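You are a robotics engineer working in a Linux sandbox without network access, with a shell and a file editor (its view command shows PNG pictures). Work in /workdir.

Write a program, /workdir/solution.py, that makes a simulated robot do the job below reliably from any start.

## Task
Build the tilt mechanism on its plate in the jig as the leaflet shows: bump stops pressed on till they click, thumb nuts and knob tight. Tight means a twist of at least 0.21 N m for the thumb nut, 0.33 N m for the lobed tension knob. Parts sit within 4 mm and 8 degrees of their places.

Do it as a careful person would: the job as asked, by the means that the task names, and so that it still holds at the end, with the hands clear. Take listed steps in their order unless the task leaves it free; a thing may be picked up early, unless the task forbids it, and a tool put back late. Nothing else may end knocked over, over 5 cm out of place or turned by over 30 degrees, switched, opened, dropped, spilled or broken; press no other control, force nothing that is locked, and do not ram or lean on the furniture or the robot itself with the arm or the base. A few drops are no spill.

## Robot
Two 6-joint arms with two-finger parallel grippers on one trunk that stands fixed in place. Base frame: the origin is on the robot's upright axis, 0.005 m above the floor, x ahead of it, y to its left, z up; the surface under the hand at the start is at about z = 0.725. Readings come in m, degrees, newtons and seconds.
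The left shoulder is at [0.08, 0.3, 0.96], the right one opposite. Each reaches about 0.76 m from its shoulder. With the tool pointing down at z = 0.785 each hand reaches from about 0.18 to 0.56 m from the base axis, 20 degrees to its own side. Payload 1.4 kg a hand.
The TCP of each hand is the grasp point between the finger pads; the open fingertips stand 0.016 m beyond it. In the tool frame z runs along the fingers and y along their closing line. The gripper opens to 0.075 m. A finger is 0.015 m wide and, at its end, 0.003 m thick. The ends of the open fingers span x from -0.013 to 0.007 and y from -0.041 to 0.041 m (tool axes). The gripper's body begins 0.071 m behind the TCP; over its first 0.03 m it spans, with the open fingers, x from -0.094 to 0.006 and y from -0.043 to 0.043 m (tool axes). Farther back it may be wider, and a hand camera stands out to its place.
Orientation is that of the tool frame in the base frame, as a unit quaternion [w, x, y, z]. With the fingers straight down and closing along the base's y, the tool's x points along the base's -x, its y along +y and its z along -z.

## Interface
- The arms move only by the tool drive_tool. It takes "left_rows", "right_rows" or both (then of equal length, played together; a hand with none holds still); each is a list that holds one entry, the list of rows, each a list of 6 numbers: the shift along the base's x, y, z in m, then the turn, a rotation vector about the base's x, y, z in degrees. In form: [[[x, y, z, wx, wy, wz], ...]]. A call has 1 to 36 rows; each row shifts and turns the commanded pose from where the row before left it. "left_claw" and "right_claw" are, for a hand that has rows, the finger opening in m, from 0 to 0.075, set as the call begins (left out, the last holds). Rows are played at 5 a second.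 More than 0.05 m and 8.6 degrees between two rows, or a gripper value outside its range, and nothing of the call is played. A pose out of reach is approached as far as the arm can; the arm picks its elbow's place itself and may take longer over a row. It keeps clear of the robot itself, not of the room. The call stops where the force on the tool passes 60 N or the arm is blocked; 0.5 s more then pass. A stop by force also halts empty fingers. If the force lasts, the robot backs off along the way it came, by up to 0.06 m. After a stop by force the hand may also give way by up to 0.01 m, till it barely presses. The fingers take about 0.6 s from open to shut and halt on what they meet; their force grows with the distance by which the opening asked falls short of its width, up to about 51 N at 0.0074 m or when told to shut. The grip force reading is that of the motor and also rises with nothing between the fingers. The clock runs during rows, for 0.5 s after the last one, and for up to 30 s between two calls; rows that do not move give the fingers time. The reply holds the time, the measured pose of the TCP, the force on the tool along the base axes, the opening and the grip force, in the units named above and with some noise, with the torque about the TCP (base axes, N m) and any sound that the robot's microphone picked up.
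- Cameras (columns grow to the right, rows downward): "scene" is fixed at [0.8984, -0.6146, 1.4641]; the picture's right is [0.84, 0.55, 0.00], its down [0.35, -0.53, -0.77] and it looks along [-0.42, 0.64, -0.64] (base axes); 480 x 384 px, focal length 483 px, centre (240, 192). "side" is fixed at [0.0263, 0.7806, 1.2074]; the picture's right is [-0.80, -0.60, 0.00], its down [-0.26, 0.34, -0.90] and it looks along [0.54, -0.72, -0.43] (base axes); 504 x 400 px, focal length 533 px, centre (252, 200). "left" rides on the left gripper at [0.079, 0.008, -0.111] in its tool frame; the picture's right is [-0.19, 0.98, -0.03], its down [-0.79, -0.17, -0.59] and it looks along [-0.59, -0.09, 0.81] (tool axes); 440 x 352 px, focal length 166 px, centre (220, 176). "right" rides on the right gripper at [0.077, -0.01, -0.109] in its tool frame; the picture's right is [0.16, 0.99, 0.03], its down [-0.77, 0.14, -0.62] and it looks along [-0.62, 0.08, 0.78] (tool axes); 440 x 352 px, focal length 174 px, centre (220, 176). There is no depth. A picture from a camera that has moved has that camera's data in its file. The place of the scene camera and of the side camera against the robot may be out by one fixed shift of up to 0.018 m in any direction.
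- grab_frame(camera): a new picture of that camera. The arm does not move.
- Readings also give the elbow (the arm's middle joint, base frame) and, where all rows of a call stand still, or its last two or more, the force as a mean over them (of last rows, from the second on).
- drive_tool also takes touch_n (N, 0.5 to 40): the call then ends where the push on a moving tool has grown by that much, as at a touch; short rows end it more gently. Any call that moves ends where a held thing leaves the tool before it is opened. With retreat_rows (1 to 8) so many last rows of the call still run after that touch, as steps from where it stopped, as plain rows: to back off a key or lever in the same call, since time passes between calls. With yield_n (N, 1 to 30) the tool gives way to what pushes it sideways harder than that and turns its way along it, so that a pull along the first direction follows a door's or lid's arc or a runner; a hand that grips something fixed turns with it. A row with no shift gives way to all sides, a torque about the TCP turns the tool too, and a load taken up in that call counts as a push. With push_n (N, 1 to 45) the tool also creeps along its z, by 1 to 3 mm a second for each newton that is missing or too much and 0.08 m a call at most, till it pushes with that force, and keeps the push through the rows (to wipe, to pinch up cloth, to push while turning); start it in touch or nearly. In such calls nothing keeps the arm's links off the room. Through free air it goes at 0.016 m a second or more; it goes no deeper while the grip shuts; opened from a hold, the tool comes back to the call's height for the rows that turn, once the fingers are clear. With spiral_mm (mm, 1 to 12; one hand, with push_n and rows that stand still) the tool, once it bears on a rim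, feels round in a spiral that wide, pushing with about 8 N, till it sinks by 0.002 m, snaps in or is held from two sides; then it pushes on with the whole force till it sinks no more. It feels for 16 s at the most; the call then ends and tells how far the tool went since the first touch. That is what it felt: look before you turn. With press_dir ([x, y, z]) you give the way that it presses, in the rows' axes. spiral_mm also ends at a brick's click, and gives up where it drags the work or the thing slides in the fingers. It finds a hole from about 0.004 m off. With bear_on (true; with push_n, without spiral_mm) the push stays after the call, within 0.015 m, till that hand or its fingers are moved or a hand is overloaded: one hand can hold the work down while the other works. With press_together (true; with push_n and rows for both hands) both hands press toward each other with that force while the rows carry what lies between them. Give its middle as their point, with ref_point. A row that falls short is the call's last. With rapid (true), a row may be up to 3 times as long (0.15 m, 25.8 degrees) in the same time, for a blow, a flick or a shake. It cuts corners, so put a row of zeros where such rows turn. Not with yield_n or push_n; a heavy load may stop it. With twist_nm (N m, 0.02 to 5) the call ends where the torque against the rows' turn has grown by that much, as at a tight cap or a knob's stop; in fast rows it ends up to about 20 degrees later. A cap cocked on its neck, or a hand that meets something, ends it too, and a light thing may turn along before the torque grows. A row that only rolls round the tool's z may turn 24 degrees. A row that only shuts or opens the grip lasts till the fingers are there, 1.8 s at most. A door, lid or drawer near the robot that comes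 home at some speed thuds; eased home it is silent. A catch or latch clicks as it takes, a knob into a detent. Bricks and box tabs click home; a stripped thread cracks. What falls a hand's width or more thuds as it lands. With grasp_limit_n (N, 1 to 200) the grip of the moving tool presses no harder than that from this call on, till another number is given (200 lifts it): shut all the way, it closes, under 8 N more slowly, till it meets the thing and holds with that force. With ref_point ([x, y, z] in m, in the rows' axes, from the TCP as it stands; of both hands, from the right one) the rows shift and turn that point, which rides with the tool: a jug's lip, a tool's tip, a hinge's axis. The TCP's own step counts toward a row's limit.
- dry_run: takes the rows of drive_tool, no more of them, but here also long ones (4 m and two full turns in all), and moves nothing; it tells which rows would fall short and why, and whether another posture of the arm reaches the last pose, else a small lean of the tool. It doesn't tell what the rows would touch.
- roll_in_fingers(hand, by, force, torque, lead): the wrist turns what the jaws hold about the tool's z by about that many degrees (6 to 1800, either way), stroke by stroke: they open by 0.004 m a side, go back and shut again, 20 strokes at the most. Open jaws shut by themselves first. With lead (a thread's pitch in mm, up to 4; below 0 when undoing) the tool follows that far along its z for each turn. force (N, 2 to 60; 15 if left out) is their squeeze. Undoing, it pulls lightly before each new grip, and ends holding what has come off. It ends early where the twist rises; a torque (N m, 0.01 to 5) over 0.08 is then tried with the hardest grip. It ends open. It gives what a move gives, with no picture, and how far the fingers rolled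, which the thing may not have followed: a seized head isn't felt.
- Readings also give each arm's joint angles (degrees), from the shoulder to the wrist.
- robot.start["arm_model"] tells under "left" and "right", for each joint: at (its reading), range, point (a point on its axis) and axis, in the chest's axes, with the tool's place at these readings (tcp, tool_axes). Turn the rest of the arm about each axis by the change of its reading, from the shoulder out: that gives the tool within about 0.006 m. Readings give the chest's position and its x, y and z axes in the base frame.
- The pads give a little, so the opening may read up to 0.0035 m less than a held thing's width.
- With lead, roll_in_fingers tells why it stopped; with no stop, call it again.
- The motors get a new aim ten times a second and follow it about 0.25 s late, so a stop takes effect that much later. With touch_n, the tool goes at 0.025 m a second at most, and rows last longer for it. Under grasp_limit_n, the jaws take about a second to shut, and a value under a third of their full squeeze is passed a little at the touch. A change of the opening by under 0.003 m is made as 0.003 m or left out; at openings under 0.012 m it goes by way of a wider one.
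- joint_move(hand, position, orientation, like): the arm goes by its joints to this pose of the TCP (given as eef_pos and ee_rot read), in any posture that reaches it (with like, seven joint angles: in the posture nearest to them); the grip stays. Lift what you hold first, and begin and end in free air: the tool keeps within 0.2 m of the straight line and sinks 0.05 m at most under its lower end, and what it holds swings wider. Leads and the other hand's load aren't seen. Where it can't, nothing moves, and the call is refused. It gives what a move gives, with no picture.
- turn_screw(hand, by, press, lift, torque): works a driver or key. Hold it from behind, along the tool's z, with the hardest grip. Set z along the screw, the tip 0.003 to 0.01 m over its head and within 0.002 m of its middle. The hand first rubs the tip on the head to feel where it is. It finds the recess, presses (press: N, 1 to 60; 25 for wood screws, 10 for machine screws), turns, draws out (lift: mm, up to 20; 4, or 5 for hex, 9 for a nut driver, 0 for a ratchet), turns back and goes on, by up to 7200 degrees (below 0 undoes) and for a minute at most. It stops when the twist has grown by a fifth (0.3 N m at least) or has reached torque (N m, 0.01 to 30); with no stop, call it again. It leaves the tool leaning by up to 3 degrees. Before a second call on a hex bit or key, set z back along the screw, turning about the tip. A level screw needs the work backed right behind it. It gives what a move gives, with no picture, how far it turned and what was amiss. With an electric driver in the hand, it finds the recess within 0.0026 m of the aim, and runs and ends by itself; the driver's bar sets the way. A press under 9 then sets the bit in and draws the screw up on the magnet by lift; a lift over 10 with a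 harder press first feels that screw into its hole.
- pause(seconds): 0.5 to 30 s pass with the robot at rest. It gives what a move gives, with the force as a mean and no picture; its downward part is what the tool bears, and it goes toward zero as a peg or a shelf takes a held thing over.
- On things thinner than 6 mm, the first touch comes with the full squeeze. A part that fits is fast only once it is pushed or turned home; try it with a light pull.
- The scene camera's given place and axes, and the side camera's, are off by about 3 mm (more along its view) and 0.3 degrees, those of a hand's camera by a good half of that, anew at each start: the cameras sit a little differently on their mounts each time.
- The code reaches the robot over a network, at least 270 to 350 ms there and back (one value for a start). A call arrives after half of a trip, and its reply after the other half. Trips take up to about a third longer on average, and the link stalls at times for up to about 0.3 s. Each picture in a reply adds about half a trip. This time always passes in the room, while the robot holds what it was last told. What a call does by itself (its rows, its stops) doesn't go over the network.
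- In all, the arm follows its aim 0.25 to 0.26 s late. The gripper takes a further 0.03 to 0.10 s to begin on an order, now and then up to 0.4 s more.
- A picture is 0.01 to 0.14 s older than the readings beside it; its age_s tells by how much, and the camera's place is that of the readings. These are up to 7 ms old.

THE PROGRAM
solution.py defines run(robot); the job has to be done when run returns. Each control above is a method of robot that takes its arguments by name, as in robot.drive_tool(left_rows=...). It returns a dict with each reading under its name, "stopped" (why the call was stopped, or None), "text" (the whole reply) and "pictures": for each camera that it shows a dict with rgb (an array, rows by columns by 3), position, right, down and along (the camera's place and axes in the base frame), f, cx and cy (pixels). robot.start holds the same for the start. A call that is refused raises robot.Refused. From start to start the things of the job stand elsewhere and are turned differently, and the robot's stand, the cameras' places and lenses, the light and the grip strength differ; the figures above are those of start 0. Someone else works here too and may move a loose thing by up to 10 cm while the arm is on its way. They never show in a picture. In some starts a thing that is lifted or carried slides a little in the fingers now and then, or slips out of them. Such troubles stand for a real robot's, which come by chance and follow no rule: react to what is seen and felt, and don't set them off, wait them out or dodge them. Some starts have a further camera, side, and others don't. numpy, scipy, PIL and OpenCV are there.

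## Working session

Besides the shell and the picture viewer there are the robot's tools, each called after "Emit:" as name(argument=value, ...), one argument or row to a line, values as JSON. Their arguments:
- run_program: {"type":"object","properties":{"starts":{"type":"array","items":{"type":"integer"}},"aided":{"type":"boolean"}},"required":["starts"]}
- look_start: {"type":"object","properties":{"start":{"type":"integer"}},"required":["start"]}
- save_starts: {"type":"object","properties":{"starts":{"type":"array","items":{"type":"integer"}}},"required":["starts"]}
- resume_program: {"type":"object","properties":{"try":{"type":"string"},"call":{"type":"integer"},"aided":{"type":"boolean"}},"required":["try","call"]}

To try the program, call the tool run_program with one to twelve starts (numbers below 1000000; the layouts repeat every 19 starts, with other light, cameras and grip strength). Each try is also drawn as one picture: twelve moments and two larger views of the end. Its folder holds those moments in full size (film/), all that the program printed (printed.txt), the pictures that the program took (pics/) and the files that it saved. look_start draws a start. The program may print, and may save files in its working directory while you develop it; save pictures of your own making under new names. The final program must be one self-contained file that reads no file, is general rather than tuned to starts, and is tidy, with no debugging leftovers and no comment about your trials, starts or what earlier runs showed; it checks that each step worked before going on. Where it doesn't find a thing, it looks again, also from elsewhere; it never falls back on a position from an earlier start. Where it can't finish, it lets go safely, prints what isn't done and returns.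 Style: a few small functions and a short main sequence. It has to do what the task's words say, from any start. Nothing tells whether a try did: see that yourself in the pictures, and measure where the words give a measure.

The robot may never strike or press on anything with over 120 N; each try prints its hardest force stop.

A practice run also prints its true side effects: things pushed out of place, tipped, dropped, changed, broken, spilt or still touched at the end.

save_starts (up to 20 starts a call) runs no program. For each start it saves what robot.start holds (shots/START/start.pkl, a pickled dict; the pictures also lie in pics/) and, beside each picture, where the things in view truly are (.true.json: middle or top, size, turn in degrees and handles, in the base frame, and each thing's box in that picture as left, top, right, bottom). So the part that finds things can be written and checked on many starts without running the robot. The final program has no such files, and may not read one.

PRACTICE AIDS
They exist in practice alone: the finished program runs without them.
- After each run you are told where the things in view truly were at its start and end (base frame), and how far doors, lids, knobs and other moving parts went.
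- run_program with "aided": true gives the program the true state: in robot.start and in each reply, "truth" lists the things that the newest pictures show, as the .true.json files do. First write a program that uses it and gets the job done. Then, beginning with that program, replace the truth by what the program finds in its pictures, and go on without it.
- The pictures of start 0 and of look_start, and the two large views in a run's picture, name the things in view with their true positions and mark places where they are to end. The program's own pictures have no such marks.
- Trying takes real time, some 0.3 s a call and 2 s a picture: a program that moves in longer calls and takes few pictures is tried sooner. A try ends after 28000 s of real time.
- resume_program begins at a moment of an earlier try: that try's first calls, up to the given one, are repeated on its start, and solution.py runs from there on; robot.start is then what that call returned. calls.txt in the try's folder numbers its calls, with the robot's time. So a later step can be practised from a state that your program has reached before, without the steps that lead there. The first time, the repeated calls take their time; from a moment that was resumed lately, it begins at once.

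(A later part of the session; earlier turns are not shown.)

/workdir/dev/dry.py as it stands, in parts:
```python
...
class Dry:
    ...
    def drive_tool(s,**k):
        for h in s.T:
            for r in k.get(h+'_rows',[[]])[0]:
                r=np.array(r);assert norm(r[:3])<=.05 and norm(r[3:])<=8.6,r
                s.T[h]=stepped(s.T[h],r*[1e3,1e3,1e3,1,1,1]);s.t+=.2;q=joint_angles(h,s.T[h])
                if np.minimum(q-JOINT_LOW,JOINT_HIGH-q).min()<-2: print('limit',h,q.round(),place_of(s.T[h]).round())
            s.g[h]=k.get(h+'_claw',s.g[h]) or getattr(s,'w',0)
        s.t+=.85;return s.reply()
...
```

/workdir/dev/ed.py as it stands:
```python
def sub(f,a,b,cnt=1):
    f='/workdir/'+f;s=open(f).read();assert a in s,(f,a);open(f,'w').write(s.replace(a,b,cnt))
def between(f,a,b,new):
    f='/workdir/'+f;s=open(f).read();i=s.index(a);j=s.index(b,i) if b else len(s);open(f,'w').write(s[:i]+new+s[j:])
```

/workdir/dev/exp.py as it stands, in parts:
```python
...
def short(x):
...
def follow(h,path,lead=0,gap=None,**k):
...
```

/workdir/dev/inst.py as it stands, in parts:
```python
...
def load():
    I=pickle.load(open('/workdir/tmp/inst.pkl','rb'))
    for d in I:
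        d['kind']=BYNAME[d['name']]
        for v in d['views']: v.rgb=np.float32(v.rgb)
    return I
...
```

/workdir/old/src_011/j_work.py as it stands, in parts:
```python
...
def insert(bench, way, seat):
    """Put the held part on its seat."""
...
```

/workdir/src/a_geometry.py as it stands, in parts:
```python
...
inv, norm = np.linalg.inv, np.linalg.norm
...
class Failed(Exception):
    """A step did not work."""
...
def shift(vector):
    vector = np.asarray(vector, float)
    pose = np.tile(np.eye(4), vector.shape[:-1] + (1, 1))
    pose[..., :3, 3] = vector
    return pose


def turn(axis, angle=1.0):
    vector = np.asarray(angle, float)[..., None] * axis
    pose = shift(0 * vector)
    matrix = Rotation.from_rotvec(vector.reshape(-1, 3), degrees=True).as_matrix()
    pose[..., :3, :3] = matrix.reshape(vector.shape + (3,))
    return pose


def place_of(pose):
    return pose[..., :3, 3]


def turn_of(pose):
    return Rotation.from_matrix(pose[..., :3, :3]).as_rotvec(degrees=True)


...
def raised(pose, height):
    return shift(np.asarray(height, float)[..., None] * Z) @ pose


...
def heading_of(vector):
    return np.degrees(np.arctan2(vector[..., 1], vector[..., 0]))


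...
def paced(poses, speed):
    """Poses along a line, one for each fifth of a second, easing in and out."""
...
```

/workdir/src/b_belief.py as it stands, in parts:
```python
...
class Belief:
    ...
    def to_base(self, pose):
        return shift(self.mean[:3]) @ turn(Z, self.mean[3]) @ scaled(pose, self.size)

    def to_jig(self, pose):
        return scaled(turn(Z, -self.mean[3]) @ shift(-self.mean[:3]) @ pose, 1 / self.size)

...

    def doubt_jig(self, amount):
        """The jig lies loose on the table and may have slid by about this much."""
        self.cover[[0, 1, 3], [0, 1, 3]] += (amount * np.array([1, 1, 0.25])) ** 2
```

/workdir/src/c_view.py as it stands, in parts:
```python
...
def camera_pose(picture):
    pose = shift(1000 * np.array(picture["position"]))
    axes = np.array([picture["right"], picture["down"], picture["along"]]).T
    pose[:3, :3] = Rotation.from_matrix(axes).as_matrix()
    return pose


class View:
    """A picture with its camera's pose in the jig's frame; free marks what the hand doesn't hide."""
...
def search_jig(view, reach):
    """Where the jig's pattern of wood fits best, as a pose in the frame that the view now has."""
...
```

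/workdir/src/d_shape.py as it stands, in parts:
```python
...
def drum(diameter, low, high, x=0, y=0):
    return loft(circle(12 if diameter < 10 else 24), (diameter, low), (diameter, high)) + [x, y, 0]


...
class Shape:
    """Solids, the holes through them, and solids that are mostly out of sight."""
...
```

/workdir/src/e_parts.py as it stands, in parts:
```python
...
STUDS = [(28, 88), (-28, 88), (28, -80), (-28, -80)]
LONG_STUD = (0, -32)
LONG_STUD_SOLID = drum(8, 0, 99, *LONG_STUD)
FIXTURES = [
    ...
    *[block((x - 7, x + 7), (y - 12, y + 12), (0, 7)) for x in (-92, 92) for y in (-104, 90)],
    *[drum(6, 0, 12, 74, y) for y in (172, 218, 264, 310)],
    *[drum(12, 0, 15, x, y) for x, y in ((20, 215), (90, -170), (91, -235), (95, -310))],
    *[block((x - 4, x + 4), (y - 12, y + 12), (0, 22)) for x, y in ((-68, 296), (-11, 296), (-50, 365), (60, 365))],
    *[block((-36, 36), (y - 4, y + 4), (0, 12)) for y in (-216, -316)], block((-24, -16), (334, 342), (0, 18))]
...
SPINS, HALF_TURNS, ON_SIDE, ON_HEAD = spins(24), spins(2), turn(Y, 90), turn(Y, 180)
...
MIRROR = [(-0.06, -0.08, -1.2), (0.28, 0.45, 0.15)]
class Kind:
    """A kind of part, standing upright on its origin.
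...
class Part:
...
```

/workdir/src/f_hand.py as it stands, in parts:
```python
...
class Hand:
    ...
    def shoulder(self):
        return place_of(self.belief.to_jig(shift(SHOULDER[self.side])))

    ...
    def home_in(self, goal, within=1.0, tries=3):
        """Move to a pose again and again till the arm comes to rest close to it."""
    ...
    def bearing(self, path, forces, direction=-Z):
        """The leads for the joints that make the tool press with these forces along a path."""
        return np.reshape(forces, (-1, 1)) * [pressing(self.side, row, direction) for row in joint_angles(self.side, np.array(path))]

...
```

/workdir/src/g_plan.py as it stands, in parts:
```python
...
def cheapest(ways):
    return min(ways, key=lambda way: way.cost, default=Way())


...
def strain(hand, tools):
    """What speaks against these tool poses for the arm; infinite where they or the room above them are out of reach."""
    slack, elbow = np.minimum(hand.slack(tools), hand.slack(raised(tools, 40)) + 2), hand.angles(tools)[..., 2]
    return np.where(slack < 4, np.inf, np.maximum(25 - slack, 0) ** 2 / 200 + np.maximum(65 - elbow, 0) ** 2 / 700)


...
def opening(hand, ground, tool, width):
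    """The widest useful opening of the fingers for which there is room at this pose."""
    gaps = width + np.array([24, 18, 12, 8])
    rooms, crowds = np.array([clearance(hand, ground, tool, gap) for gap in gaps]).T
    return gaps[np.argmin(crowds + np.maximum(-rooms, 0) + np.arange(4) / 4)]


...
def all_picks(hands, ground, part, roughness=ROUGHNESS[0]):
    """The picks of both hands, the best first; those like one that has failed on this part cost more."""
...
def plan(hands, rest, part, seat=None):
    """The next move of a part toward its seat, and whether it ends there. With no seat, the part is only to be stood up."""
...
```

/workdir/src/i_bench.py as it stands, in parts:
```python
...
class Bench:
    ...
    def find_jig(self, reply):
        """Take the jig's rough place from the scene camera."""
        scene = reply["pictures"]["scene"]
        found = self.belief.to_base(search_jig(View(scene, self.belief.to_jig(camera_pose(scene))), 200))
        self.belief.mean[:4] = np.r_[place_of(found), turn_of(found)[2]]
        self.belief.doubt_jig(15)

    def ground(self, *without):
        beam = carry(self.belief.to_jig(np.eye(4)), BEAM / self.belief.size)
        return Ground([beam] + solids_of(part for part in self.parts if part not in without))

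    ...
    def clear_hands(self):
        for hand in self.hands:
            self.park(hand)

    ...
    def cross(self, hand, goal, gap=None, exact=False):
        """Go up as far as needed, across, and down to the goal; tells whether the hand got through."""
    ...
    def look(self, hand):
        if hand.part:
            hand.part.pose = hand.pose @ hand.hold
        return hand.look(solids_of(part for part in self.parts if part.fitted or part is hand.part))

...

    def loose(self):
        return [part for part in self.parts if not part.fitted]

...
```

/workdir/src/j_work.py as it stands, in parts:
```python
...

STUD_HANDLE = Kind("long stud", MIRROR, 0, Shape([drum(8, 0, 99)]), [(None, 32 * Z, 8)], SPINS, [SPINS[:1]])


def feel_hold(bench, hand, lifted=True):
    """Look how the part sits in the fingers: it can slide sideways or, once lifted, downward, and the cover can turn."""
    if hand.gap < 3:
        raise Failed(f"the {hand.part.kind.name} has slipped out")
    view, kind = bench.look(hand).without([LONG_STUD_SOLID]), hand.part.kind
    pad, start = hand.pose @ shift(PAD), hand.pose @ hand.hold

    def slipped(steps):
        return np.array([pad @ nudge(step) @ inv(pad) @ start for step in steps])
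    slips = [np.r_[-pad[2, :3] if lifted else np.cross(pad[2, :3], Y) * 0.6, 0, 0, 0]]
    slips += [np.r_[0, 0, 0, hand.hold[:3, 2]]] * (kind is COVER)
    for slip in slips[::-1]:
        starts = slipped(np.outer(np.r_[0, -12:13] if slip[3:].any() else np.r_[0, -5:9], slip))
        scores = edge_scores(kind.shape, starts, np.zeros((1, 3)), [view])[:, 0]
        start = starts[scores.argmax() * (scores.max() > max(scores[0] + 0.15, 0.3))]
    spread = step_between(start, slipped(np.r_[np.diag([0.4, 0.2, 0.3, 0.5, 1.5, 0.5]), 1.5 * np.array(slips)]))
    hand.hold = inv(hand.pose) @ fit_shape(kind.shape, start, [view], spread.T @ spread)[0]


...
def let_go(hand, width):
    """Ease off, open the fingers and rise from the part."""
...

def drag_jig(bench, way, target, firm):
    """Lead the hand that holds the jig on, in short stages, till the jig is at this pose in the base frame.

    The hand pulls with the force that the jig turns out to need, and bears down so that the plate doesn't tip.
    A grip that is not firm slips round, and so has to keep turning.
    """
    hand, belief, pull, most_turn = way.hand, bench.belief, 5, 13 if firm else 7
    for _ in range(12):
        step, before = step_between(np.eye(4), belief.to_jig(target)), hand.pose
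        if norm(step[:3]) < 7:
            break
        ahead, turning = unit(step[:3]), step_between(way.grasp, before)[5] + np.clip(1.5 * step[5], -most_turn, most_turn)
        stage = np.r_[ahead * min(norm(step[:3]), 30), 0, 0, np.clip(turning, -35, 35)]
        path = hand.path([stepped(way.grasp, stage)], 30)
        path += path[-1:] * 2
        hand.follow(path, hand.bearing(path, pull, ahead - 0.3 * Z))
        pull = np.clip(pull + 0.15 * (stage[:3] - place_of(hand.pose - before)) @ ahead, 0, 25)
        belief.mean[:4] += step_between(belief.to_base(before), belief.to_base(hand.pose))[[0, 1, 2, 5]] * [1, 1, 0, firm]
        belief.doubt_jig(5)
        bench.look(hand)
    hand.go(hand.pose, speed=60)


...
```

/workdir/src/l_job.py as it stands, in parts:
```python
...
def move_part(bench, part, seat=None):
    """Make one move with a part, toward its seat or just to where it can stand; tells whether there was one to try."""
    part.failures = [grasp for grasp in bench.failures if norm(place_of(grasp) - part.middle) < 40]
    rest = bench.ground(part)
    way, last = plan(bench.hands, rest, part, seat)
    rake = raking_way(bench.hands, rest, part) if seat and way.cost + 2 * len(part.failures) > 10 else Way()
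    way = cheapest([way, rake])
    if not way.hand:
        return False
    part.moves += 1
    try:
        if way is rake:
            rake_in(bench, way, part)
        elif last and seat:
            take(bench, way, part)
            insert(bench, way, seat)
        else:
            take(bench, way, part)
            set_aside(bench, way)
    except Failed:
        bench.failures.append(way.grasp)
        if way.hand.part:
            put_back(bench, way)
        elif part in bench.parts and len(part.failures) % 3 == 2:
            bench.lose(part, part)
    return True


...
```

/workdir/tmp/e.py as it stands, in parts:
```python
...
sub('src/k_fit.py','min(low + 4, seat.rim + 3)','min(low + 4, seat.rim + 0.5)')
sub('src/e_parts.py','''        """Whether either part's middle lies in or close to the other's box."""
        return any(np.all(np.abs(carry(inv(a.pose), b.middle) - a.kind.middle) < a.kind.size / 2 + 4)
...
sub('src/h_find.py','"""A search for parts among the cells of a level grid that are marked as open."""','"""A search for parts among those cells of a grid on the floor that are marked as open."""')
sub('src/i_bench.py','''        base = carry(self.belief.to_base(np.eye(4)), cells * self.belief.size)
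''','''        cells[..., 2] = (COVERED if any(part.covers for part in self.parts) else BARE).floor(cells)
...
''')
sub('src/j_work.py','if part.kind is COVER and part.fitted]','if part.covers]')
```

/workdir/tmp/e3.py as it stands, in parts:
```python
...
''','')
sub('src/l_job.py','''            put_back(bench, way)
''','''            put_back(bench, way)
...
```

```bash
cd /workdir && python3 - <<'E'
import sys;sys.path.insert(0,'dev')
from ed import *
f='src/e_parts.py'
sub(f,'''LONG_STUD_SOLID =''','''THIN_PEGS, THICK_PEGS = [(74, y) for y in (172, 218, 264, 310)], [(20, 215), (90, -170), (91, -235), (95, -310)]
LONG_STUD_SOLID =''')
sub(f,'''    *[drum(6, 0, 12, 74, y) for y in (172, 218, 264, 310)],
    *[drum(12, 0, 15, x, y) for x, y in ((20, 215), (90, -170), (91, -235), (95, -310))],
''','''    *[drum(6, 0, 12, *peg) for peg in THIN_PEGS], *[drum(12, 0, 15, *peg) for peg in THICK_PEGS],
''')
f='src/b_belief.py'
sub(f,'''    def doubt_jig(self''','''    def move_jig(self, pose, doubt):
        """The jig has gone to about this pose, as seen from where it was."""
        pose = self.to_base(pose)
        self.mean[:4] = np.r_[place_of(pose), turn_of(pose)[2]]
        self.doubt_jig(doubt)

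    def doubt_jig(self''')
f='src/i_bench.py'
between(f,'''        found = self.belief.to_base(search_jig''','''
    def ground''','''        self.belief.move_jig(search_jig(View(scene, self.belief.to_jig(camera_pose(scene))), 200), 15)
''')
f='src/j_work.py'
between(f,'STUD_HANDLE =','\n\n\ndef feel_hold','''PEG = Kind("peg", MIRROR, 0, Shape([drum(12, 0, 15)]), [(None, 10 * Z, 12)], SPINS, [SPINS[:1]])''')
between(f,'def drag_jig',None,'''def peg_way(bench, hand, ends):
    """The best hold on a peg or stud on the hand's side of the jig, far from its middle, for moving it to these poses."""
    ground, ways = bench.ground(), []
    for x, y in THIN_PEGS + THICK_PEGS + STUDS:
        if y * hand.shoulder[1] > 0:
            peg = bench.with_failures(Part(PEG, shift([x, y, 0])))
            ways += [way._replace(cost=way.cost + (200 / y) ** 2 + strain(hand, ends @ way.grasp).clip(0, 99).max())
                     for way in all_picks([hand], ground, peg)[:100]]
    if not ways:
        raise Failed("the jig can't be reached")
    return cheapest(ways)


def grips_peg(bench, way):
    hand, gap = way.hand, opening(way.hand, bench.ground(), way.grasp, way.width)
    hand.parked = False
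    bench.cross(hand, raised(way.grasp, 25), gap, exact=True)
    bench.look(hand)
    hand.home_in(way.grasp, 2)
    hand.go(rest=3, gap=0)
    bench.failures.append(way.grasp)
    return hand.gap > 3


def drag_jig(hands, ends):
    """Lead the hands that hold the jig on by turns, each pulling the harder the more it trails; returns where the jig got to."""
    starts, pulls = np.array([hand.pose for hand in hands]), np.zeros((2, 3))
    stages = sum((paced(np.array(leg), 70) + [leg[1]] * 2 for leg in zip([np.eye(4), *ends], ends)), [])
    for stage, (hand, start, pull) in product(stages, zip(hands, starts, pulls)):
        path = hand.path([stage @ start], 30)
        hand.follow(path, hand.bearing(path, 1, pull - LIGHT * Z))
        pull[:2] = np.clip(pull + 0.06 * place_of(stage @ start - hand.pose), -12, 12)[:2]
        if hand.gap < 3:
            break
    before, after = (place_of(np.array(poses)) * [1, 1, 0] for poses in (starts, [hand.pose for hand in hands]))
    return shift(after.mean(0)) @ turn(Z, heading_of(after[0] - after[1]) - heading_of(before[0] - before[1])) @ shift(-before.mean(0))


def slide_jig(bench, places):
    """Slide the jig to each x, y and heading, by a peg in each hand."""
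    belief, bench.stale = bench.belief, True
    for _ in range(3):
        ends = belief.to_jig(np.array([shift([x, y, belief.mean[2]]) @ turn(Z, heading) for x, y, heading in places]))
        ways = [peg_way(bench, hand, ends) for hand in bench.hands]
        bench.clear_hands()
        if all([grips_peg(bench, way) for way in ways]):
            belief.move_jig(drag_jig(bench.hands, ends), 5)
        for hand in bench.hands:
            let_go(hand, 16)
            bench.look(hand)
        if norm((belief.mean[[0, 1, 3]] - places[-1]) * [1, 0.7, 4]) < 20:
            bench.failures = []
            return
    raise Failed("the jig does not slide to its place")
''')
f='src/i_bench.py'
sub(f,'''    def loose(self):''','''    def with_failures(self, part):
        """Tell a part which grasps have failed near it."""
        part.failures = [grasp for grasp in self.failures if norm(place_of(grasp) - part.middle) < 40]
        return part

    def loose(self):''')
f='src/l_job.py'
sub(f,'''    part.failures = [grasp for grasp in bench.failures if norm(place_of(grasp) - part.middle) < 40]
    rest = bench.ground(part)
    way, last = plan(bench.hands, rest, part, seat)''','''    rest = bench.ground(part)
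    way, last = plan(bench.hands, rest, bench.with_failures(part), seat)''')
E
cat > tmp/pg.py <<'E'
import sys;sys.path.insert(0,'/workdir/dev')
import os;os.chdir('/workdir/tmp')
from exp import *
pw=peg_way.__wrapped__;seen=set()
for f in sorted(glob.glob('/workdir/runs/0[12][069]_*/ck_survey.pkl'),reverse=True):
    n=int(f.split('start')[1].split('/')[0])%19
    if n in seen: continue
    seen.add(n);B=pickle.load(open(f,'rb'))[0];b=B.belief;t=time.process_time()
    ends=b.to_jig(np.array([shift([x,0,b.mean[2]]) for x in(372,398)]))
    print(n,b.mean[[0,1,3]].round(),*[short(pw(B,h,ends)) for h in B.hands],round(time.process_time()-t,1))
E
python3 tmp/pg.py
```

```text
15 [518.  14.   4.] Way(left c0.9 w12 at[ 20. 215.  18.] lean-0 hd-108) Way(right c1.3 w12 at[  91. -310.   19.] lean28 hd0) 0.7
12 [532.  33.   5.] Way(left c1.0 w12 at[ 20. 215.  19.] lean-0 hd-108) Way(right c1.6 w12 at[  91. -310.   20.] lean32 hd0) 0.6
17 [515. -73.  -1.] Way(left c1.1 w12 at[ 71. 311.  19.] lean20 hd-12) Way(right c1.3 w12 at[  92. -312.   19.] lean24 hd36) 0.6
13 [542. -91.   1.] Way(left c1.2 w12 at[ 71. 311.  19.] lean24 hd-12) Way(right c2.3 w12 at[  86. -170.   19.] lean28 hd0) 0.5
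10 [552.  31.   4.] Way(left c1.1 w12 at[ 20. 215.  19.] lean-0 hd-108) Way(right c1.8 w12 at[  90. -311.   19.] lean36 hd12) 0.6
8 [499. -47.  -6.] Way(left c1.0 w12 at[ 20. 215.  18.] lean-0 hd-108) Way(right c1.8 w12 at[  90. -170.   19.] lean-4 hd-240) 0.6
4 [506.  10.   0.] Way(left c0.8 w12 at[ 72. 310.  19.] lean16 hd0) Way(right c1.0 w12 at[  92. -310.   19.] lean20 hd0) 0.7
2 [506.  87.   7.] Way(left c0.5 w12 at[ 74. 310.  18.] lean-0 hd-264) Way(right c2.5 w12 at[  85. -171.   18.] lean36 hd12) 0.7
0 [536.  87.   5.] Way(left c0.9 w12 at[ 71. 310.  19.] lean20 hd0) Way(right c1.6 w12 at[  90. -309.   18.] lean36 hd-12) 0.5
16 [ 512. -101.    0.] Way(left c1.1 w12 at[ 71. 311.  20.] lean20 hd-12) Way(right c1.2 w12 at[  92. -309.   20.] lean24 hd-12) 0.6
14 [497. -13.   8.] Way(left c0.4 w12 at[ 74. 310.  18.] lean-0 hd-84) Way(right c1.3 w12 at[  91. -310.   19.] lean28 hd0) 0.7
9 [522. -55.   2.] Way(left c1.3 w12 at[ 71. 265.  20.] lean20 hd-12) Way(right c1.4 w12 at[  91. -310.   20.] lean28 hd0) 0.6
5 [491.  47.   2.] Way(left c0.5 w12 at[ 74. 311.  18.] lean-4 hd-252) Way(right c0.9 w12 at[  92. -310.   19.] lean20 hd0) 0.7
1 [534.  18.   4.] Way(left c1.0 w12 at[ 20. 215.  19.] lean-0 hd84) Way(right c1.6 w12 at[  91. -310.   19.] lean32 hd0) 0.6
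18 [496. -43.   1.] Way(left c0.5 w12 at[ 74. 310.  18.] lean-0 hd-264) Way(right c1.9 w12 at[  87. -171.   19.] lean20 hd12) 0.6
11 [502.  78.   1.] Way(left c0.8 w12 at[ 72. 310.  19.] lean16 hd12) Way(right c1.0 w12 at[  92. -311.   19.] lean20 hd12) 0.6
7 [ 492. -118.   -7.] Way(left c1.3 w12 at[ 71. 311.  20.] lean24 hd-12) Way(right c1.5 w12 at[  90. -170.   19.] lean-0 hd-252) 0.6
6 [520.  10.   4.] Way(left c0.8 w12 at[ 72. 310.  19.] lean16 hd0) Way(right c1.3 w12 at[  91. -310.   19.] lean28 hd0) 0.6
3 [509.  38.  -2.] Way(left c1.0 w12 at[ 71. 309.  19.] lean20 hd12) Way(right c2.1 w12 at[  87. -171.   19.] lean24 hd24) 0.6
```

```bash
cd /workdir && sed -i "s/or getattr(s,'w',0)/or getattr(s,'w',.012)/" dev/dry.py && python3 dev/dry.py 13 2>&1 | tail -3;  grep -n "FAILED\|Traceback\|Error" tmp/dry_start13/log.txt; grep -v found tmp/dry_start13/log.txt | cut -c1-130 | sed -n '4,45p'
```

```text
  54    81 > slide_jig  ([372.   0.   0.] [398.   0.   0.])
  54    81  > peg_way  left 
  54    81  < peg_way Way(left c1.2 w12 at[ 71. 311.  19.] lean24 hd-12)
  54    81  > peg_way  right 
  54    81  < peg_way Way(right c2.3 w12 at[  86. -170.   19.] lean28 hd0)
  55    84  r cross 9r [-282.8 -344.1  196.6] err [-0. -0. -0. -0. -0.  0.] F [ 1. -1. -1.] gap 77.6   
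  55    84  > grips_peg  Way(left c1.2 w12 at[ 71. 311.  19.] lean24 hd-12)
  56    89   l glide 21r [ 70.8 310.7  44.2] err [ 0. -0.  0.  0. -0.  0.] F [-1. -1.  0.] gap 36.0   
  57    89   look 0 [ 0.  0.  0. -0.  0.  0.]
  58    92   l glide 9r [ 70.8 310.7  19.1] err [ 0. -0. -0. -0.  0. -0.] F [-1. -1.  0.] gap 36.0   
  59    94   l go 4r [ 70.8 310.7  19.1] err [ 0. -0. -0.  0.  0.  0.] F [-1. -1.  0.] gap 12.4   
  59    94  < grips_peg True
  59    94  > grips_peg  Way(right c2.3 w12 at[  86. -170.   19.] lean28 hd0)
  60    99   r glide 20r [  86.2 -170.    44.1] err [-0.  0.  0. -0. -0. -0.] F [ 1. -1. -1.] gap 36.0   
  61    99   look 0 [0. 0. 0. 0. 0. 0.]
  62   102   r glide 9r [  86.2 -170.    19. ] err [-0.  0.  0. -0.  0.  0.] F [ 1. -1. -1.] gap 36.0   
  63   104   r go 4r [  86.3 -170.    19. ] err [ 0.1  0.   0.  -0.  -0.  -0. ] F [ 1. -1. -1.] gap 12.4   
  63   104  < grips_peg True
  63   104  > drag_jig (left right) 
  64   105   l drag_jig 1r [ 57.1 314.7   6.5] err [ -9.9   1.8 -12.6   0.4   2.2   0. ] F [-1. -1.  0.] gap 12.4   
  65   106   r drag_jig 1r [  71.3 -168.6    5.3] err [-11.1  -0.8 -13.8  -0.2   2.5   0. ] F [ 1. -1. -1.] gap 12.4   
  66   107   l drag_jig 3r [ 53.8 318.2   9.1] err [ -5.5   0.9 -10.    0.2   1.2   0. ] F [-1. -1.  0.] gap 12.4   
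  67   109   r drag_jig 3r [  68.4 -163.8    8.3] err [ -6.3  -0.4 -10.8  -0.1   1.4   0. ] F [ 1. -1. -1.] gap 12.4   
  68   110   l drag_jig 5r [ 44.8 324.4  10.9] err [-2.9  0.4 -8.3  0.1  0.6 -0. ] F [-1. -1.  0.] gap 12.4   
  69   112   r drag_jig 5r [  59.5 -157.1   10.3] err [-3.4 -0.4 -8.7 -0.   0.8 -0. ] F [ 1. -1. -1.] gap 12.4   
  70   114   l drag_jig 5r [ 34.8 330.7  12. ] err [-1.4  0.1 -7.1  0.1  0.3 -0. ] F [-1. -1.  0.] gap 12.4   
  71   116   r drag_jig 5r [  49.5 -150.3   11.7] err [-1.7 -0.3 -7.3 -0.   0.4 -0. ] F [ 1. -1. -1.] gap 12.4   
  72   118   l drag_jig 5r [ 24.  337.3  12.7] err [-0.7  0.  -6.4  0.   0.1 -0. ] F [-1. -1.  0.] gap 12.4   
  73   120   r drag_jig 5r [  38.7 -143.7   12.5] err [-0.8 -0.2 -6.5  0.   0.2 -0. ] F [ 1. -1. -1.] gap 12.4   
  74   122   l drag_jig 5r [ 13.  343.8  13.3] err [-0.2 -0.1 -5.8  0.   0.  -0. ] F [-1. -1.  0.] gap 12.4   
  75   123   r drag_jig 5r [  27.4 -137.    13.1] err [-0.3 -0.2 -5.9  0.   0.1 -0. ] F [ 1. -1. -1.] gap 12.4   
  76   125   l drag_jig 5r [  1.7 350.5  13.9] err [ 0.1 -0.1 -5.3  0.  -0.  -0. ] F [-1. -1.  0.] gap 12.4   
  77   127   r drag_jig 5r [  16.1 -130.3   13.5] err [ 0.  -0.2 -5.5  0.   0.  -0.1] F [ 1. -1. -1.] gap 12.4   
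  78   129   l drag_jig 5r [ -9.7 357.1  14.2] err [ 0.2 -0.2 -5.   0.  -0.  -0. ] F [-1. -1.  0.] gap 12.4   
  79   131   r drag_jig 5r [   4.5 -123.7   14. ] err [ 0.2 -0.2 -5.1  0.  -0.  -0.1] F [ 1. -1. -1.] gap 12.4   
  80   133   l drag_jig 5r [-21.2 363.7  14.5] err [ 0.3 -0.1 -4.7  0.  -0.1 -0. ] F [-1. -1.  0.] gap 12.4   
  81   134   r drag_jig 5r [  -7.1 -117.    14.3] err [ 0.3 -0.2 -4.8  0.  -0.  -0.1] F [ 1. -1. -1.] gap 12.4   
  82   136   l drag_jig 5r [-32.6 370.3  14.8] err [ 0.4 -0.2 -4.3 -0.  -0.1 -0. ] F [-1. -1.  0.] gap 12.4   
  83   138   r drag_jig 5r [ -18.8 -110.4   14.5] err [ 0.3 -0.2 -4.6  0.  -0.  -0.1] F [ 1. -1. -1.] gap 12.4   
  84   140   l drag_jig 5r [-44.2 377.   15.1] err [ 0.3 -0.2 -4.   0.  -0.1 -0. ] F [-1. -1.  0.] gap 12.4   
  85   142   r drag_jig 5r [ -30.4 -103.7   14.8] err [ 0.4 -0.2 -4.2  0.  -0.1 -0.1] F [ 1. -1. -1.] gap 12.4   
  86   144   l drag_jig 5r [-55.7 383.6  15.3] err [ 0.3 -0.2 -3.8  0.  -0.1 -0. ] F [-1. -1.  0.] gap 12.4   
```

Emit:
run_program(
  starts=[31,53,32,21,19,27],
)

```text
start 31: the program ran to its end; ended at 350 s after 190 calls; force stops 0; side effects: none; picture: runs/022_start31/film.png
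truly, at the start (base frame, m): saddle bush middle [0.481, 0.204, 0.748], turned 101.0 degrees; saddle bush middle [0.396, 0.12, 0.736], turned -146.0 degrees; pivot pin middle [0.462, 0.317, 0.755], turned -84.0 degrees; small spring middle [0.402, 0.213, 0.744], turned -131.0 degrees; height lever rod middle [0.518, 0.377, 0.755], turned -84.0 degrees; spacer sleeve middle [0.621, 0.313, 0.751], turned -128.0 degrees; spacer sleeve middle [0.672, 0.341, 0.74], turned -3.0 degrees; spacer sleeve middle [0.618, 0.152, 0.751], turned 89.0 degrees; spacer sleeve middle [0.615, 0.243, 0.751], turned 60.0 degrees; mechanism cover middle [0.566, -0.211, 0.762], turned -89.0 degrees; tension spring middle [0.665, 0.153, 0.756], turned 0.0 degrees; thrust disc middle [0.635, -0.158, 0.747], turned -84.0 degrees; bump stop middle [0.482, 0.274, 0.745], turned 124.0 degrees; bump stop middle [0.428, 0.192, 0.745], turned 68.0 degrees; thumb nut middle [0.402, -0.017, 0.732], turned 4.0 degrees; thumb nut middle [0.393, 0.05, 0.732], turned 53.0 degrees
truly, at the end (base frame, m): saddle bush middle [0.339, 0.172, 0.748], turned 98.0 degrees; saddle bush middle [0.247, 0.104, 0.736], turned -177.0 degrees; pivot pin middle [0.326, 0.285, 0.755], turned -87.0 degrees; small spring middle [0.259, 0.186, 0.744], turned -134.0 degrees; height lever rod middle [0.386, 0.342, 0.755], turned -87.0 degrees; spacer sleeve middle [0.482, 0.272, 0.751], turned -131.0 degrees; spacer sleeve middle [0.672, 0.341, 0.74], turned -3.0 degrees; spacer sleeve middle [0.47, 0.111, 0.751], turned 86.0 degrees; spacer sleeve middle [0.472, 0.203, 0.751], turned 57.0 degrees; mechanism cover middle [0.4, -0.248, 0.762], turned -92.0 degrees; tension spring middle [0.518, 0.11, 0.756], turned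 -3.0 degrees; thrust disc middle [0.471, -0.199, 0.747], turned -87.0 degrees; bump stop middle [0.345, 0.24, 0.745], turned -12.0 degrees; bump stop middle [0.286, 0.159, 0.745], turned -44.0 degrees; thumb nut middle [0.256, -0.033, 0.732], turned -19.0 degrees; thumb nut middle [0.253, 0.031, 0.732], turned 71.0 degrees

start 53: the program ran to its end; ended at 385 s after 204 calls; force stops 0; side effects: none; picture: runs/022_start53/film.png
truly, at the start (base frame, m): saddle bush middle [0.616, 0.308, 0.743], turned -88.0 degrees; saddle bush middle [0.406, 0.189, 0.743], turned -101.0 degrees; pivot pin middle [0.455, 0.31, 0.75], turned 95.0 degrees; small spring middle [0.646, 0.339, 0.739], turned 148.0 degrees; height lever rod middle [0.515, 0.371, 0.75], turned -85.0 degrees; spacer sleeve middle [0.428, 0.267, 0.747], turned 47.0 degrees; spacer sleeve middle [0.562, 0.324, 0.747], turned 54.0 degrees; spacer sleeve middle [0.629, 0.207, 0.747], turned 16.0 degrees; spacer sleeve middle [0.64, 0.256, 0.747], turned -102.0 degrees; mechanism cover middle [0.539, -0.2, 0.758], turned -78.0 degrees; tension spring middle [0.647, -0.024, 0.751], turned -94.0 degrees; thrust disc middle [0.627, -0.186, 0.742], turned -85.0 degrees; bump stop middle [0.488, 0.211, 0.74], turned 134.0 degrees; bump stop middle [0.4, 0.152, 0.74], turned -64.0 degrees; thumb nut middle [0.439, -0.208, 0.738], turned 119.0 degrees; thumb nut middle [0.698, -0.263, 0.738], turned 165.0 degrees
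truly, at the end (base frame, m): saddle bush middle [0.6, 0.311, 0.743], turned -89.0 degrees; saddle bush middle [0.387, 0.195, 0.743], turned -102.0 degrees; pivot pin middle [0.439, 0.315, 0.75], turned 94.0 degrees; small spring middle [0.63, 0.341, 0.739], turned 147.0 degrees; height lever rod middle [0.5, 0.376, 0.75], turned -86.0 degrees; spacer sleeve middle [0.411, 0.274, 0.747], turned 46.0 degrees; spacer sleeve middle [0.546, 0.328, 0.747], turned 53.0 degrees; spacer sleeve middle [0.611, 0.209, 0.747], turned 15.0 degrees; spacer sleeve middle [0.622, 0.258, 0.747], turned -103.0 degrees; mechanism cover middle [0.514, -0.196, 0.758], turned -79.0 degrees; tension spring middle [0.625, -0.021, 0.751], turned -95.0 degrees; thrust disc middle [0.602, -0.183, 0.742], turned -86.0 degrees; bump stop middle [0.472, 0.217, 0.74], turned 33.0 degrees; bump stop middle [0.407, 0.177, 0.74], turned -145.0 degrees; thumb nut middle [0.414, -0.202, 0.738], turned 119.0 degrees; thumb nut middle [0.672, -0.261, 0.738], turned 164.0 degrees

start 32: the program ran to its end; ended at 332 s after 178 calls; force stops 0; side effects: none; picture: runs/022_start32/film.png
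truly, at the start (base frame, m): saddle bush middle [0.484, 0.063, 0.749], turned -3.0 degrees; saddle bush middle [0.435, 0.019, 0.749], turned 89.0 degrees; pivot pin middle [0.493, 0.195, 0.756], turned -89.0 degrees; height lever rod middle [0.557, 0.252, 0.756], turned -89.0 degrees; spacer sleeve middle [0.499, 0.092, 0.753], turned -164.0 degrees; spacer sleeve middle [0.425, -0.026, 0.753], turned 52.0 degrees; spacer sleeve middle [0.704, -0.069, 0.753], turned 116.0 degrees; spacer sleeve middle [0.727, -0.131, 0.733], turned -77.0 degrees; mechanism cover middle [0.553, -0.32, 0.764], turned 98.0 degrees; tension spring middle [0.624, 0.12, 0.757], turned -122.0 degrees; thrust disc middle [0.629, -0.313, 0.748], turned -112.0 degrees; bump stop middle [0.424, 0.092, 0.746], turned -162.0 degrees; bump stop middle [0.556, 0.077, 0.746], turned -146.0 degrees; thumb nut middle [0.632, -0.404, 0.744], turned -94.0 degrees; thumb nut middle [0.449, -0.293, 0.744], turned -124.0 degrees; thumb nut middle [0.475, -0.55, 0.733], turned -156.0 degrees
truly, at the end (base frame, m): saddle bush middle [0.474, 0.067, 0.749], turned -5.0 degrees; saddle bush middle [0.423, 0.025, 0.749], turned 87.0 degrees; pivot pin middle [0.487, 0.199, 0.756], turned -91.0 degrees; small spring middle [0.635, 0.173, 0.745], turned 30.0 degrees; height lever rod middle [0.554, 0.254, 0.756], turned -91.0 degrees; spacer sleeve middle [0.489, 0.096, 0.753], turned -166.0 degrees; spacer sleeve middle [0.412, -0.02, 0.753], turned 50.0 degrees; spacer sleeve middle [0.689, -0.073, 0.753], turned 114.0 degrees; spacer sleeve middle [0.727, -0.131, 0.733], turned -77.0 degrees; mechanism cover middle [0.53, -0.317, 0.764], turned 96.0 degrees; tension spring middle [0.616, 0.119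, 0.757], turned -124.0 degrees; thrust disc middle [0.605, -0.314, 0.748], turned -114.0 degrees; bump stop middle [0.41, 0.098, 0.746], turned -168.0 degrees; bump stop middle [0.542, 0.077, 0.746], turned -149.0 degrees; thumb nut middle [0.606, -0.404, 0.744], turned -96.0 degrees; thumb nut middle [0.427, -0.287, 0.744], turned -126.0 degrees

start 21: the program ran to its end; ended at 437 s after 242 calls; force stops 0; side effects: none; picture: runs/022_start21/film.png
truly, at the start (base frame, m): saddle bush middle [0.415, -0.102, 0.761], turned -108.0 degrees; saddle bush middle [0.594, 0.381, 0.761], turned 106.0 degrees; pivot pin middle [0.441, 0.36, 0.769], turned 95.0 degrees; small spring middle [0.492, 0.25, 0.758], turned -90.0 degrees; height lever rod middle [0.503, 0.424, 0.769], turned -85.0 degrees; spacer sleeve middle [0.642, 0.345, 0.765], turned 101.0 degrees; spacer sleeve middle [0.436, 0.218, 0.765], turned -143.0 degrees; spacer sleeve middle [0.621, 0.255, 0.765], turned 67.0 degrees; spacer sleeve middle [0.639, 0.065, 0.765], turned -145.0 degrees; mechanism cover middle [0.527, -0.216, 0.777], turned 89.0 degrees; tension spring middle [0.645, 0.002, 0.77], turned -180.0 degrees; thrust disc middle [0.617, -0.153, 0.76], turned -85.0 degrees; bump stop middle [0.398, 0.038, 0.758], turned 106.0 degrees; bump stop middle [0.441, 0.271, 0.758], turned 28.0 degrees; thumb nut middle [0.625, -0.244, 0.757], turned -23.0 degrees; thumb nut middle [0.396, -0.154, 0.745], turned 55.0 degrees
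truly, at the end (base frame, m): saddle bush middle [0.397, -0.104, 0.761], turned -108.0 degrees; saddle bush middle [0.574, 0.379, 0.761], turned 107.0 degrees; pivot pin middle [0.421, 0.358, 0.769], turned 95.0 degrees; small spring middle [0.472, 0.248, 0.758], turned -90.0 degrees; height lever rod middle [0.483, 0.422, 0.769], turned -85.0 degrees; spacer sleeve middle [0.622, 0.344, 0.765], turned 101.0 degrees; spacer sleeve middle [0.417, 0.216, 0.765], turned -143.0 degrees; spacer sleeve middle [0.601, 0.254, 0.765], turned 67.0 degrees; spacer sleeve middle [0.62, 0.064, 0.765], turned -145.0 degrees; mechanism cover middle [0.51, -0.217, 0.777], turned 89.0 degrees; tension spring middle [0.626, 0.001, 0.77], turned -179.0 degrees; thrust disc middle [0.599, -0.153, 0.76], turned -85.0 degrees; bump stop middle [0.376, 0.037, 0.758], turned 165.0 degrees; bump stop middle [0.42, 0.273, 0.758], turned 108.0 degrees; thumb nut middle [0.607, -0.245, 0.757], turned -18.0 degrees; thumb nut middle [0.236, -0.173, 0.745], turned 66.0 degrees

start 19: the program ran to its end; ended at 401 s after 217 calls; force stops 0; side effects: none; picture: runs/022_start19/film.png
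truly, at the start (base frame, m): saddle bush middle [0.402, 0.288, 0.736], turned 88.0 degrees; saddle bush middle [0.613, 0.298, 0.748], turned 118.0 degrees; pivot pin middle [0.484, 0.367, 0.756], turned -86.0 degrees; small spring middle [0.414, 0.116, 0.733], turned 56.0 degrees; height lever rod middle [0.547, 0.428, 0.756], turned -86.0 degrees; spacer sleeve middle [0.539, 0.275, 0.752], turned 7.0 degrees; spacer sleeve middle [0.512, 0.227, 0.752], turned 34.0 degrees; spacer sleeve middle [0.614, 0.24, 0.752], turned 105.0 degrees; spacer sleeve middle [0.662, 0.148, 0.752], turned 53.0 degrees; mechanism cover middle [0.562, -0.205, 0.764], turned 79.0 degrees; tension spring middle [0.713, -0.093, 0.757], turned 16.0 degrees; thrust disc middle [0.65, -0.146, 0.747], turned -86.0 degrees; bump stop middle [0.483, 0.219, 0.745], turned -165.0 degrees; bump stop middle [0.431, 0.075, 0.745], turned -120.0 degrees; thumb nut middle [0.428, -0.154, 0.732], turned -58.0 degrees; thumb nut middle [0.444, -0.073, 0.744], turned 139.0 degrees
truly, at the end (base frame, m): saddle bush middle [0.264, 0.266, 0.736], turned 89.0 degrees; saddle bush middle [0.595, 0.299, 0.748], turned 118.0 degrees; pivot pin middle [0.465, 0.368, 0.756], turned -86.0 degrees; small spring middle [0.261, 0.095, 0.733], turned 67.0 degrees; height lever rod middle [0.528, 0.43, 0.756], turned -86.0 degrees; spacer sleeve middle [0.521, 0.276, 0.752], turned 7.0 degrees; spacer sleeve middle [0.494, 0.228, 0.752], turned 34.0 degrees; spacer sleeve middle [0.596, 0.241, 0.752], turned 105.0 degrees; spacer sleeve middle [0.643, 0.149, 0.752], turned 53.0 degrees; mechanism cover middle [0.544, -0.204, 0.764], turned 79.0 degrees; tension spring middle [0.695, -0.092, 0.757], turned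 16.0 degrees; thrust disc middle [0.631, -0.145, 0.747], turned -86.0 degrees; bump stop middle [0.461, 0.218, 0.745], turned -150.0 degrees; bump stop middle [0.255, 0.058, 0.733], turned -1.0 degrees; thumb nut middle [0.252, -0.177, 0.732], turned -69.0 degrees; thumb nut middle [0.426, -0.072, 0.744], turned 139.0 degrees

start 27: the program ran to its end; ended at 327 s after 169 calls; force stops 0; side effects: none; picture: runs/022_start27/film.png
truly, at the start (base frame, m): saddle bush middle [0.686, 0.198, 0.759], turned 73.0 degrees; saddle bush middle [0.565, 0.167, 0.759], turned 55.0 degrees; pivot pin middle [0.494, 0.227, 0.766], turned 83.0 degrees; small spring middle [0.588, 0.195, 0.755], turned -179.0 degrees; height lever rod middle [0.565, 0.274, 0.766], turned -97.0 degrees; spacer sleeve middle [0.474, 0.083, 0.762], turned -154.0 degrees; spacer sleeve middle [0.609, 0.21, 0.762], turned 150.0 degrees; spacer sleeve middle [0.677, 0.106, 0.762], turned -20.0 degrees; spacer sleeve middle [0.651, 0.077, 0.762], turned -121.0 degrees; mechanism cover middle [0.469, -0.278, 0.774], turned 81.0 degrees; tension spring middle [0.62, -0.038, 0.767], turned -129.0 degrees; thrust disc middle [0.557, -0.289, 0.758], turned -97.0 degrees; bump stop middle [0.374, -0.004, 0.744], turned -60.0 degrees; bump stop middle [0.711, 0.151, 0.744], turned 33.0 degrees; thumb nut middle [0.379, -0.188, 0.754], turned -173.0 degrees; thumb nut middle [0.383, -0.1, 0.754], turned -122.0 degrees
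truly, at the end (base frame, m): saddle bush middle [0.674, 0.199, 0.759], turned 72.0 degrees; saddle bush middle [0.552, 0.17, 0.759], turned 54.0 degrees; pivot pin middle [0.483, 0.231, 0.766], turned 82.0 degrees; small spring middle [0.576, 0.197, 0.755], turned -180.0 degrees; height lever rod middle [0.554, 0.277, 0.766], turned -98.0 degrees; spacer sleeve middle [0.46, 0.087, 0.762], turned -155.0 degrees; spacer sleeve middle [0.597, 0.212, 0.762], turned 149.0 degrees; spacer sleeve middle [0.663, 0.107, 0.762], turned -21.0 degrees; spacer sleeve middle [0.637, 0.079, 0.762], turned -122.0 degrees; mechanism cover middle [0.449, -0.273, 0.774], turned 80.0 degrees; tension spring middle [0.603, -0.036, 0.767], turned -130.0 degrees; thrust disc middle [0.536, -0.286, 0.758], turned -98.0 degrees; bump stop middle [0.25, -0.022, 0.744], turned -179.0 degrees; bump stop middle [0.711, 0.151, 0.744], turned 33.0 degrees; thumb nut middle [0.36, -0.182, 0.754], turned -174.0 degrees; thumb nut middle [0.366, -0.094, 0.754], turned -123.0 degrees
```

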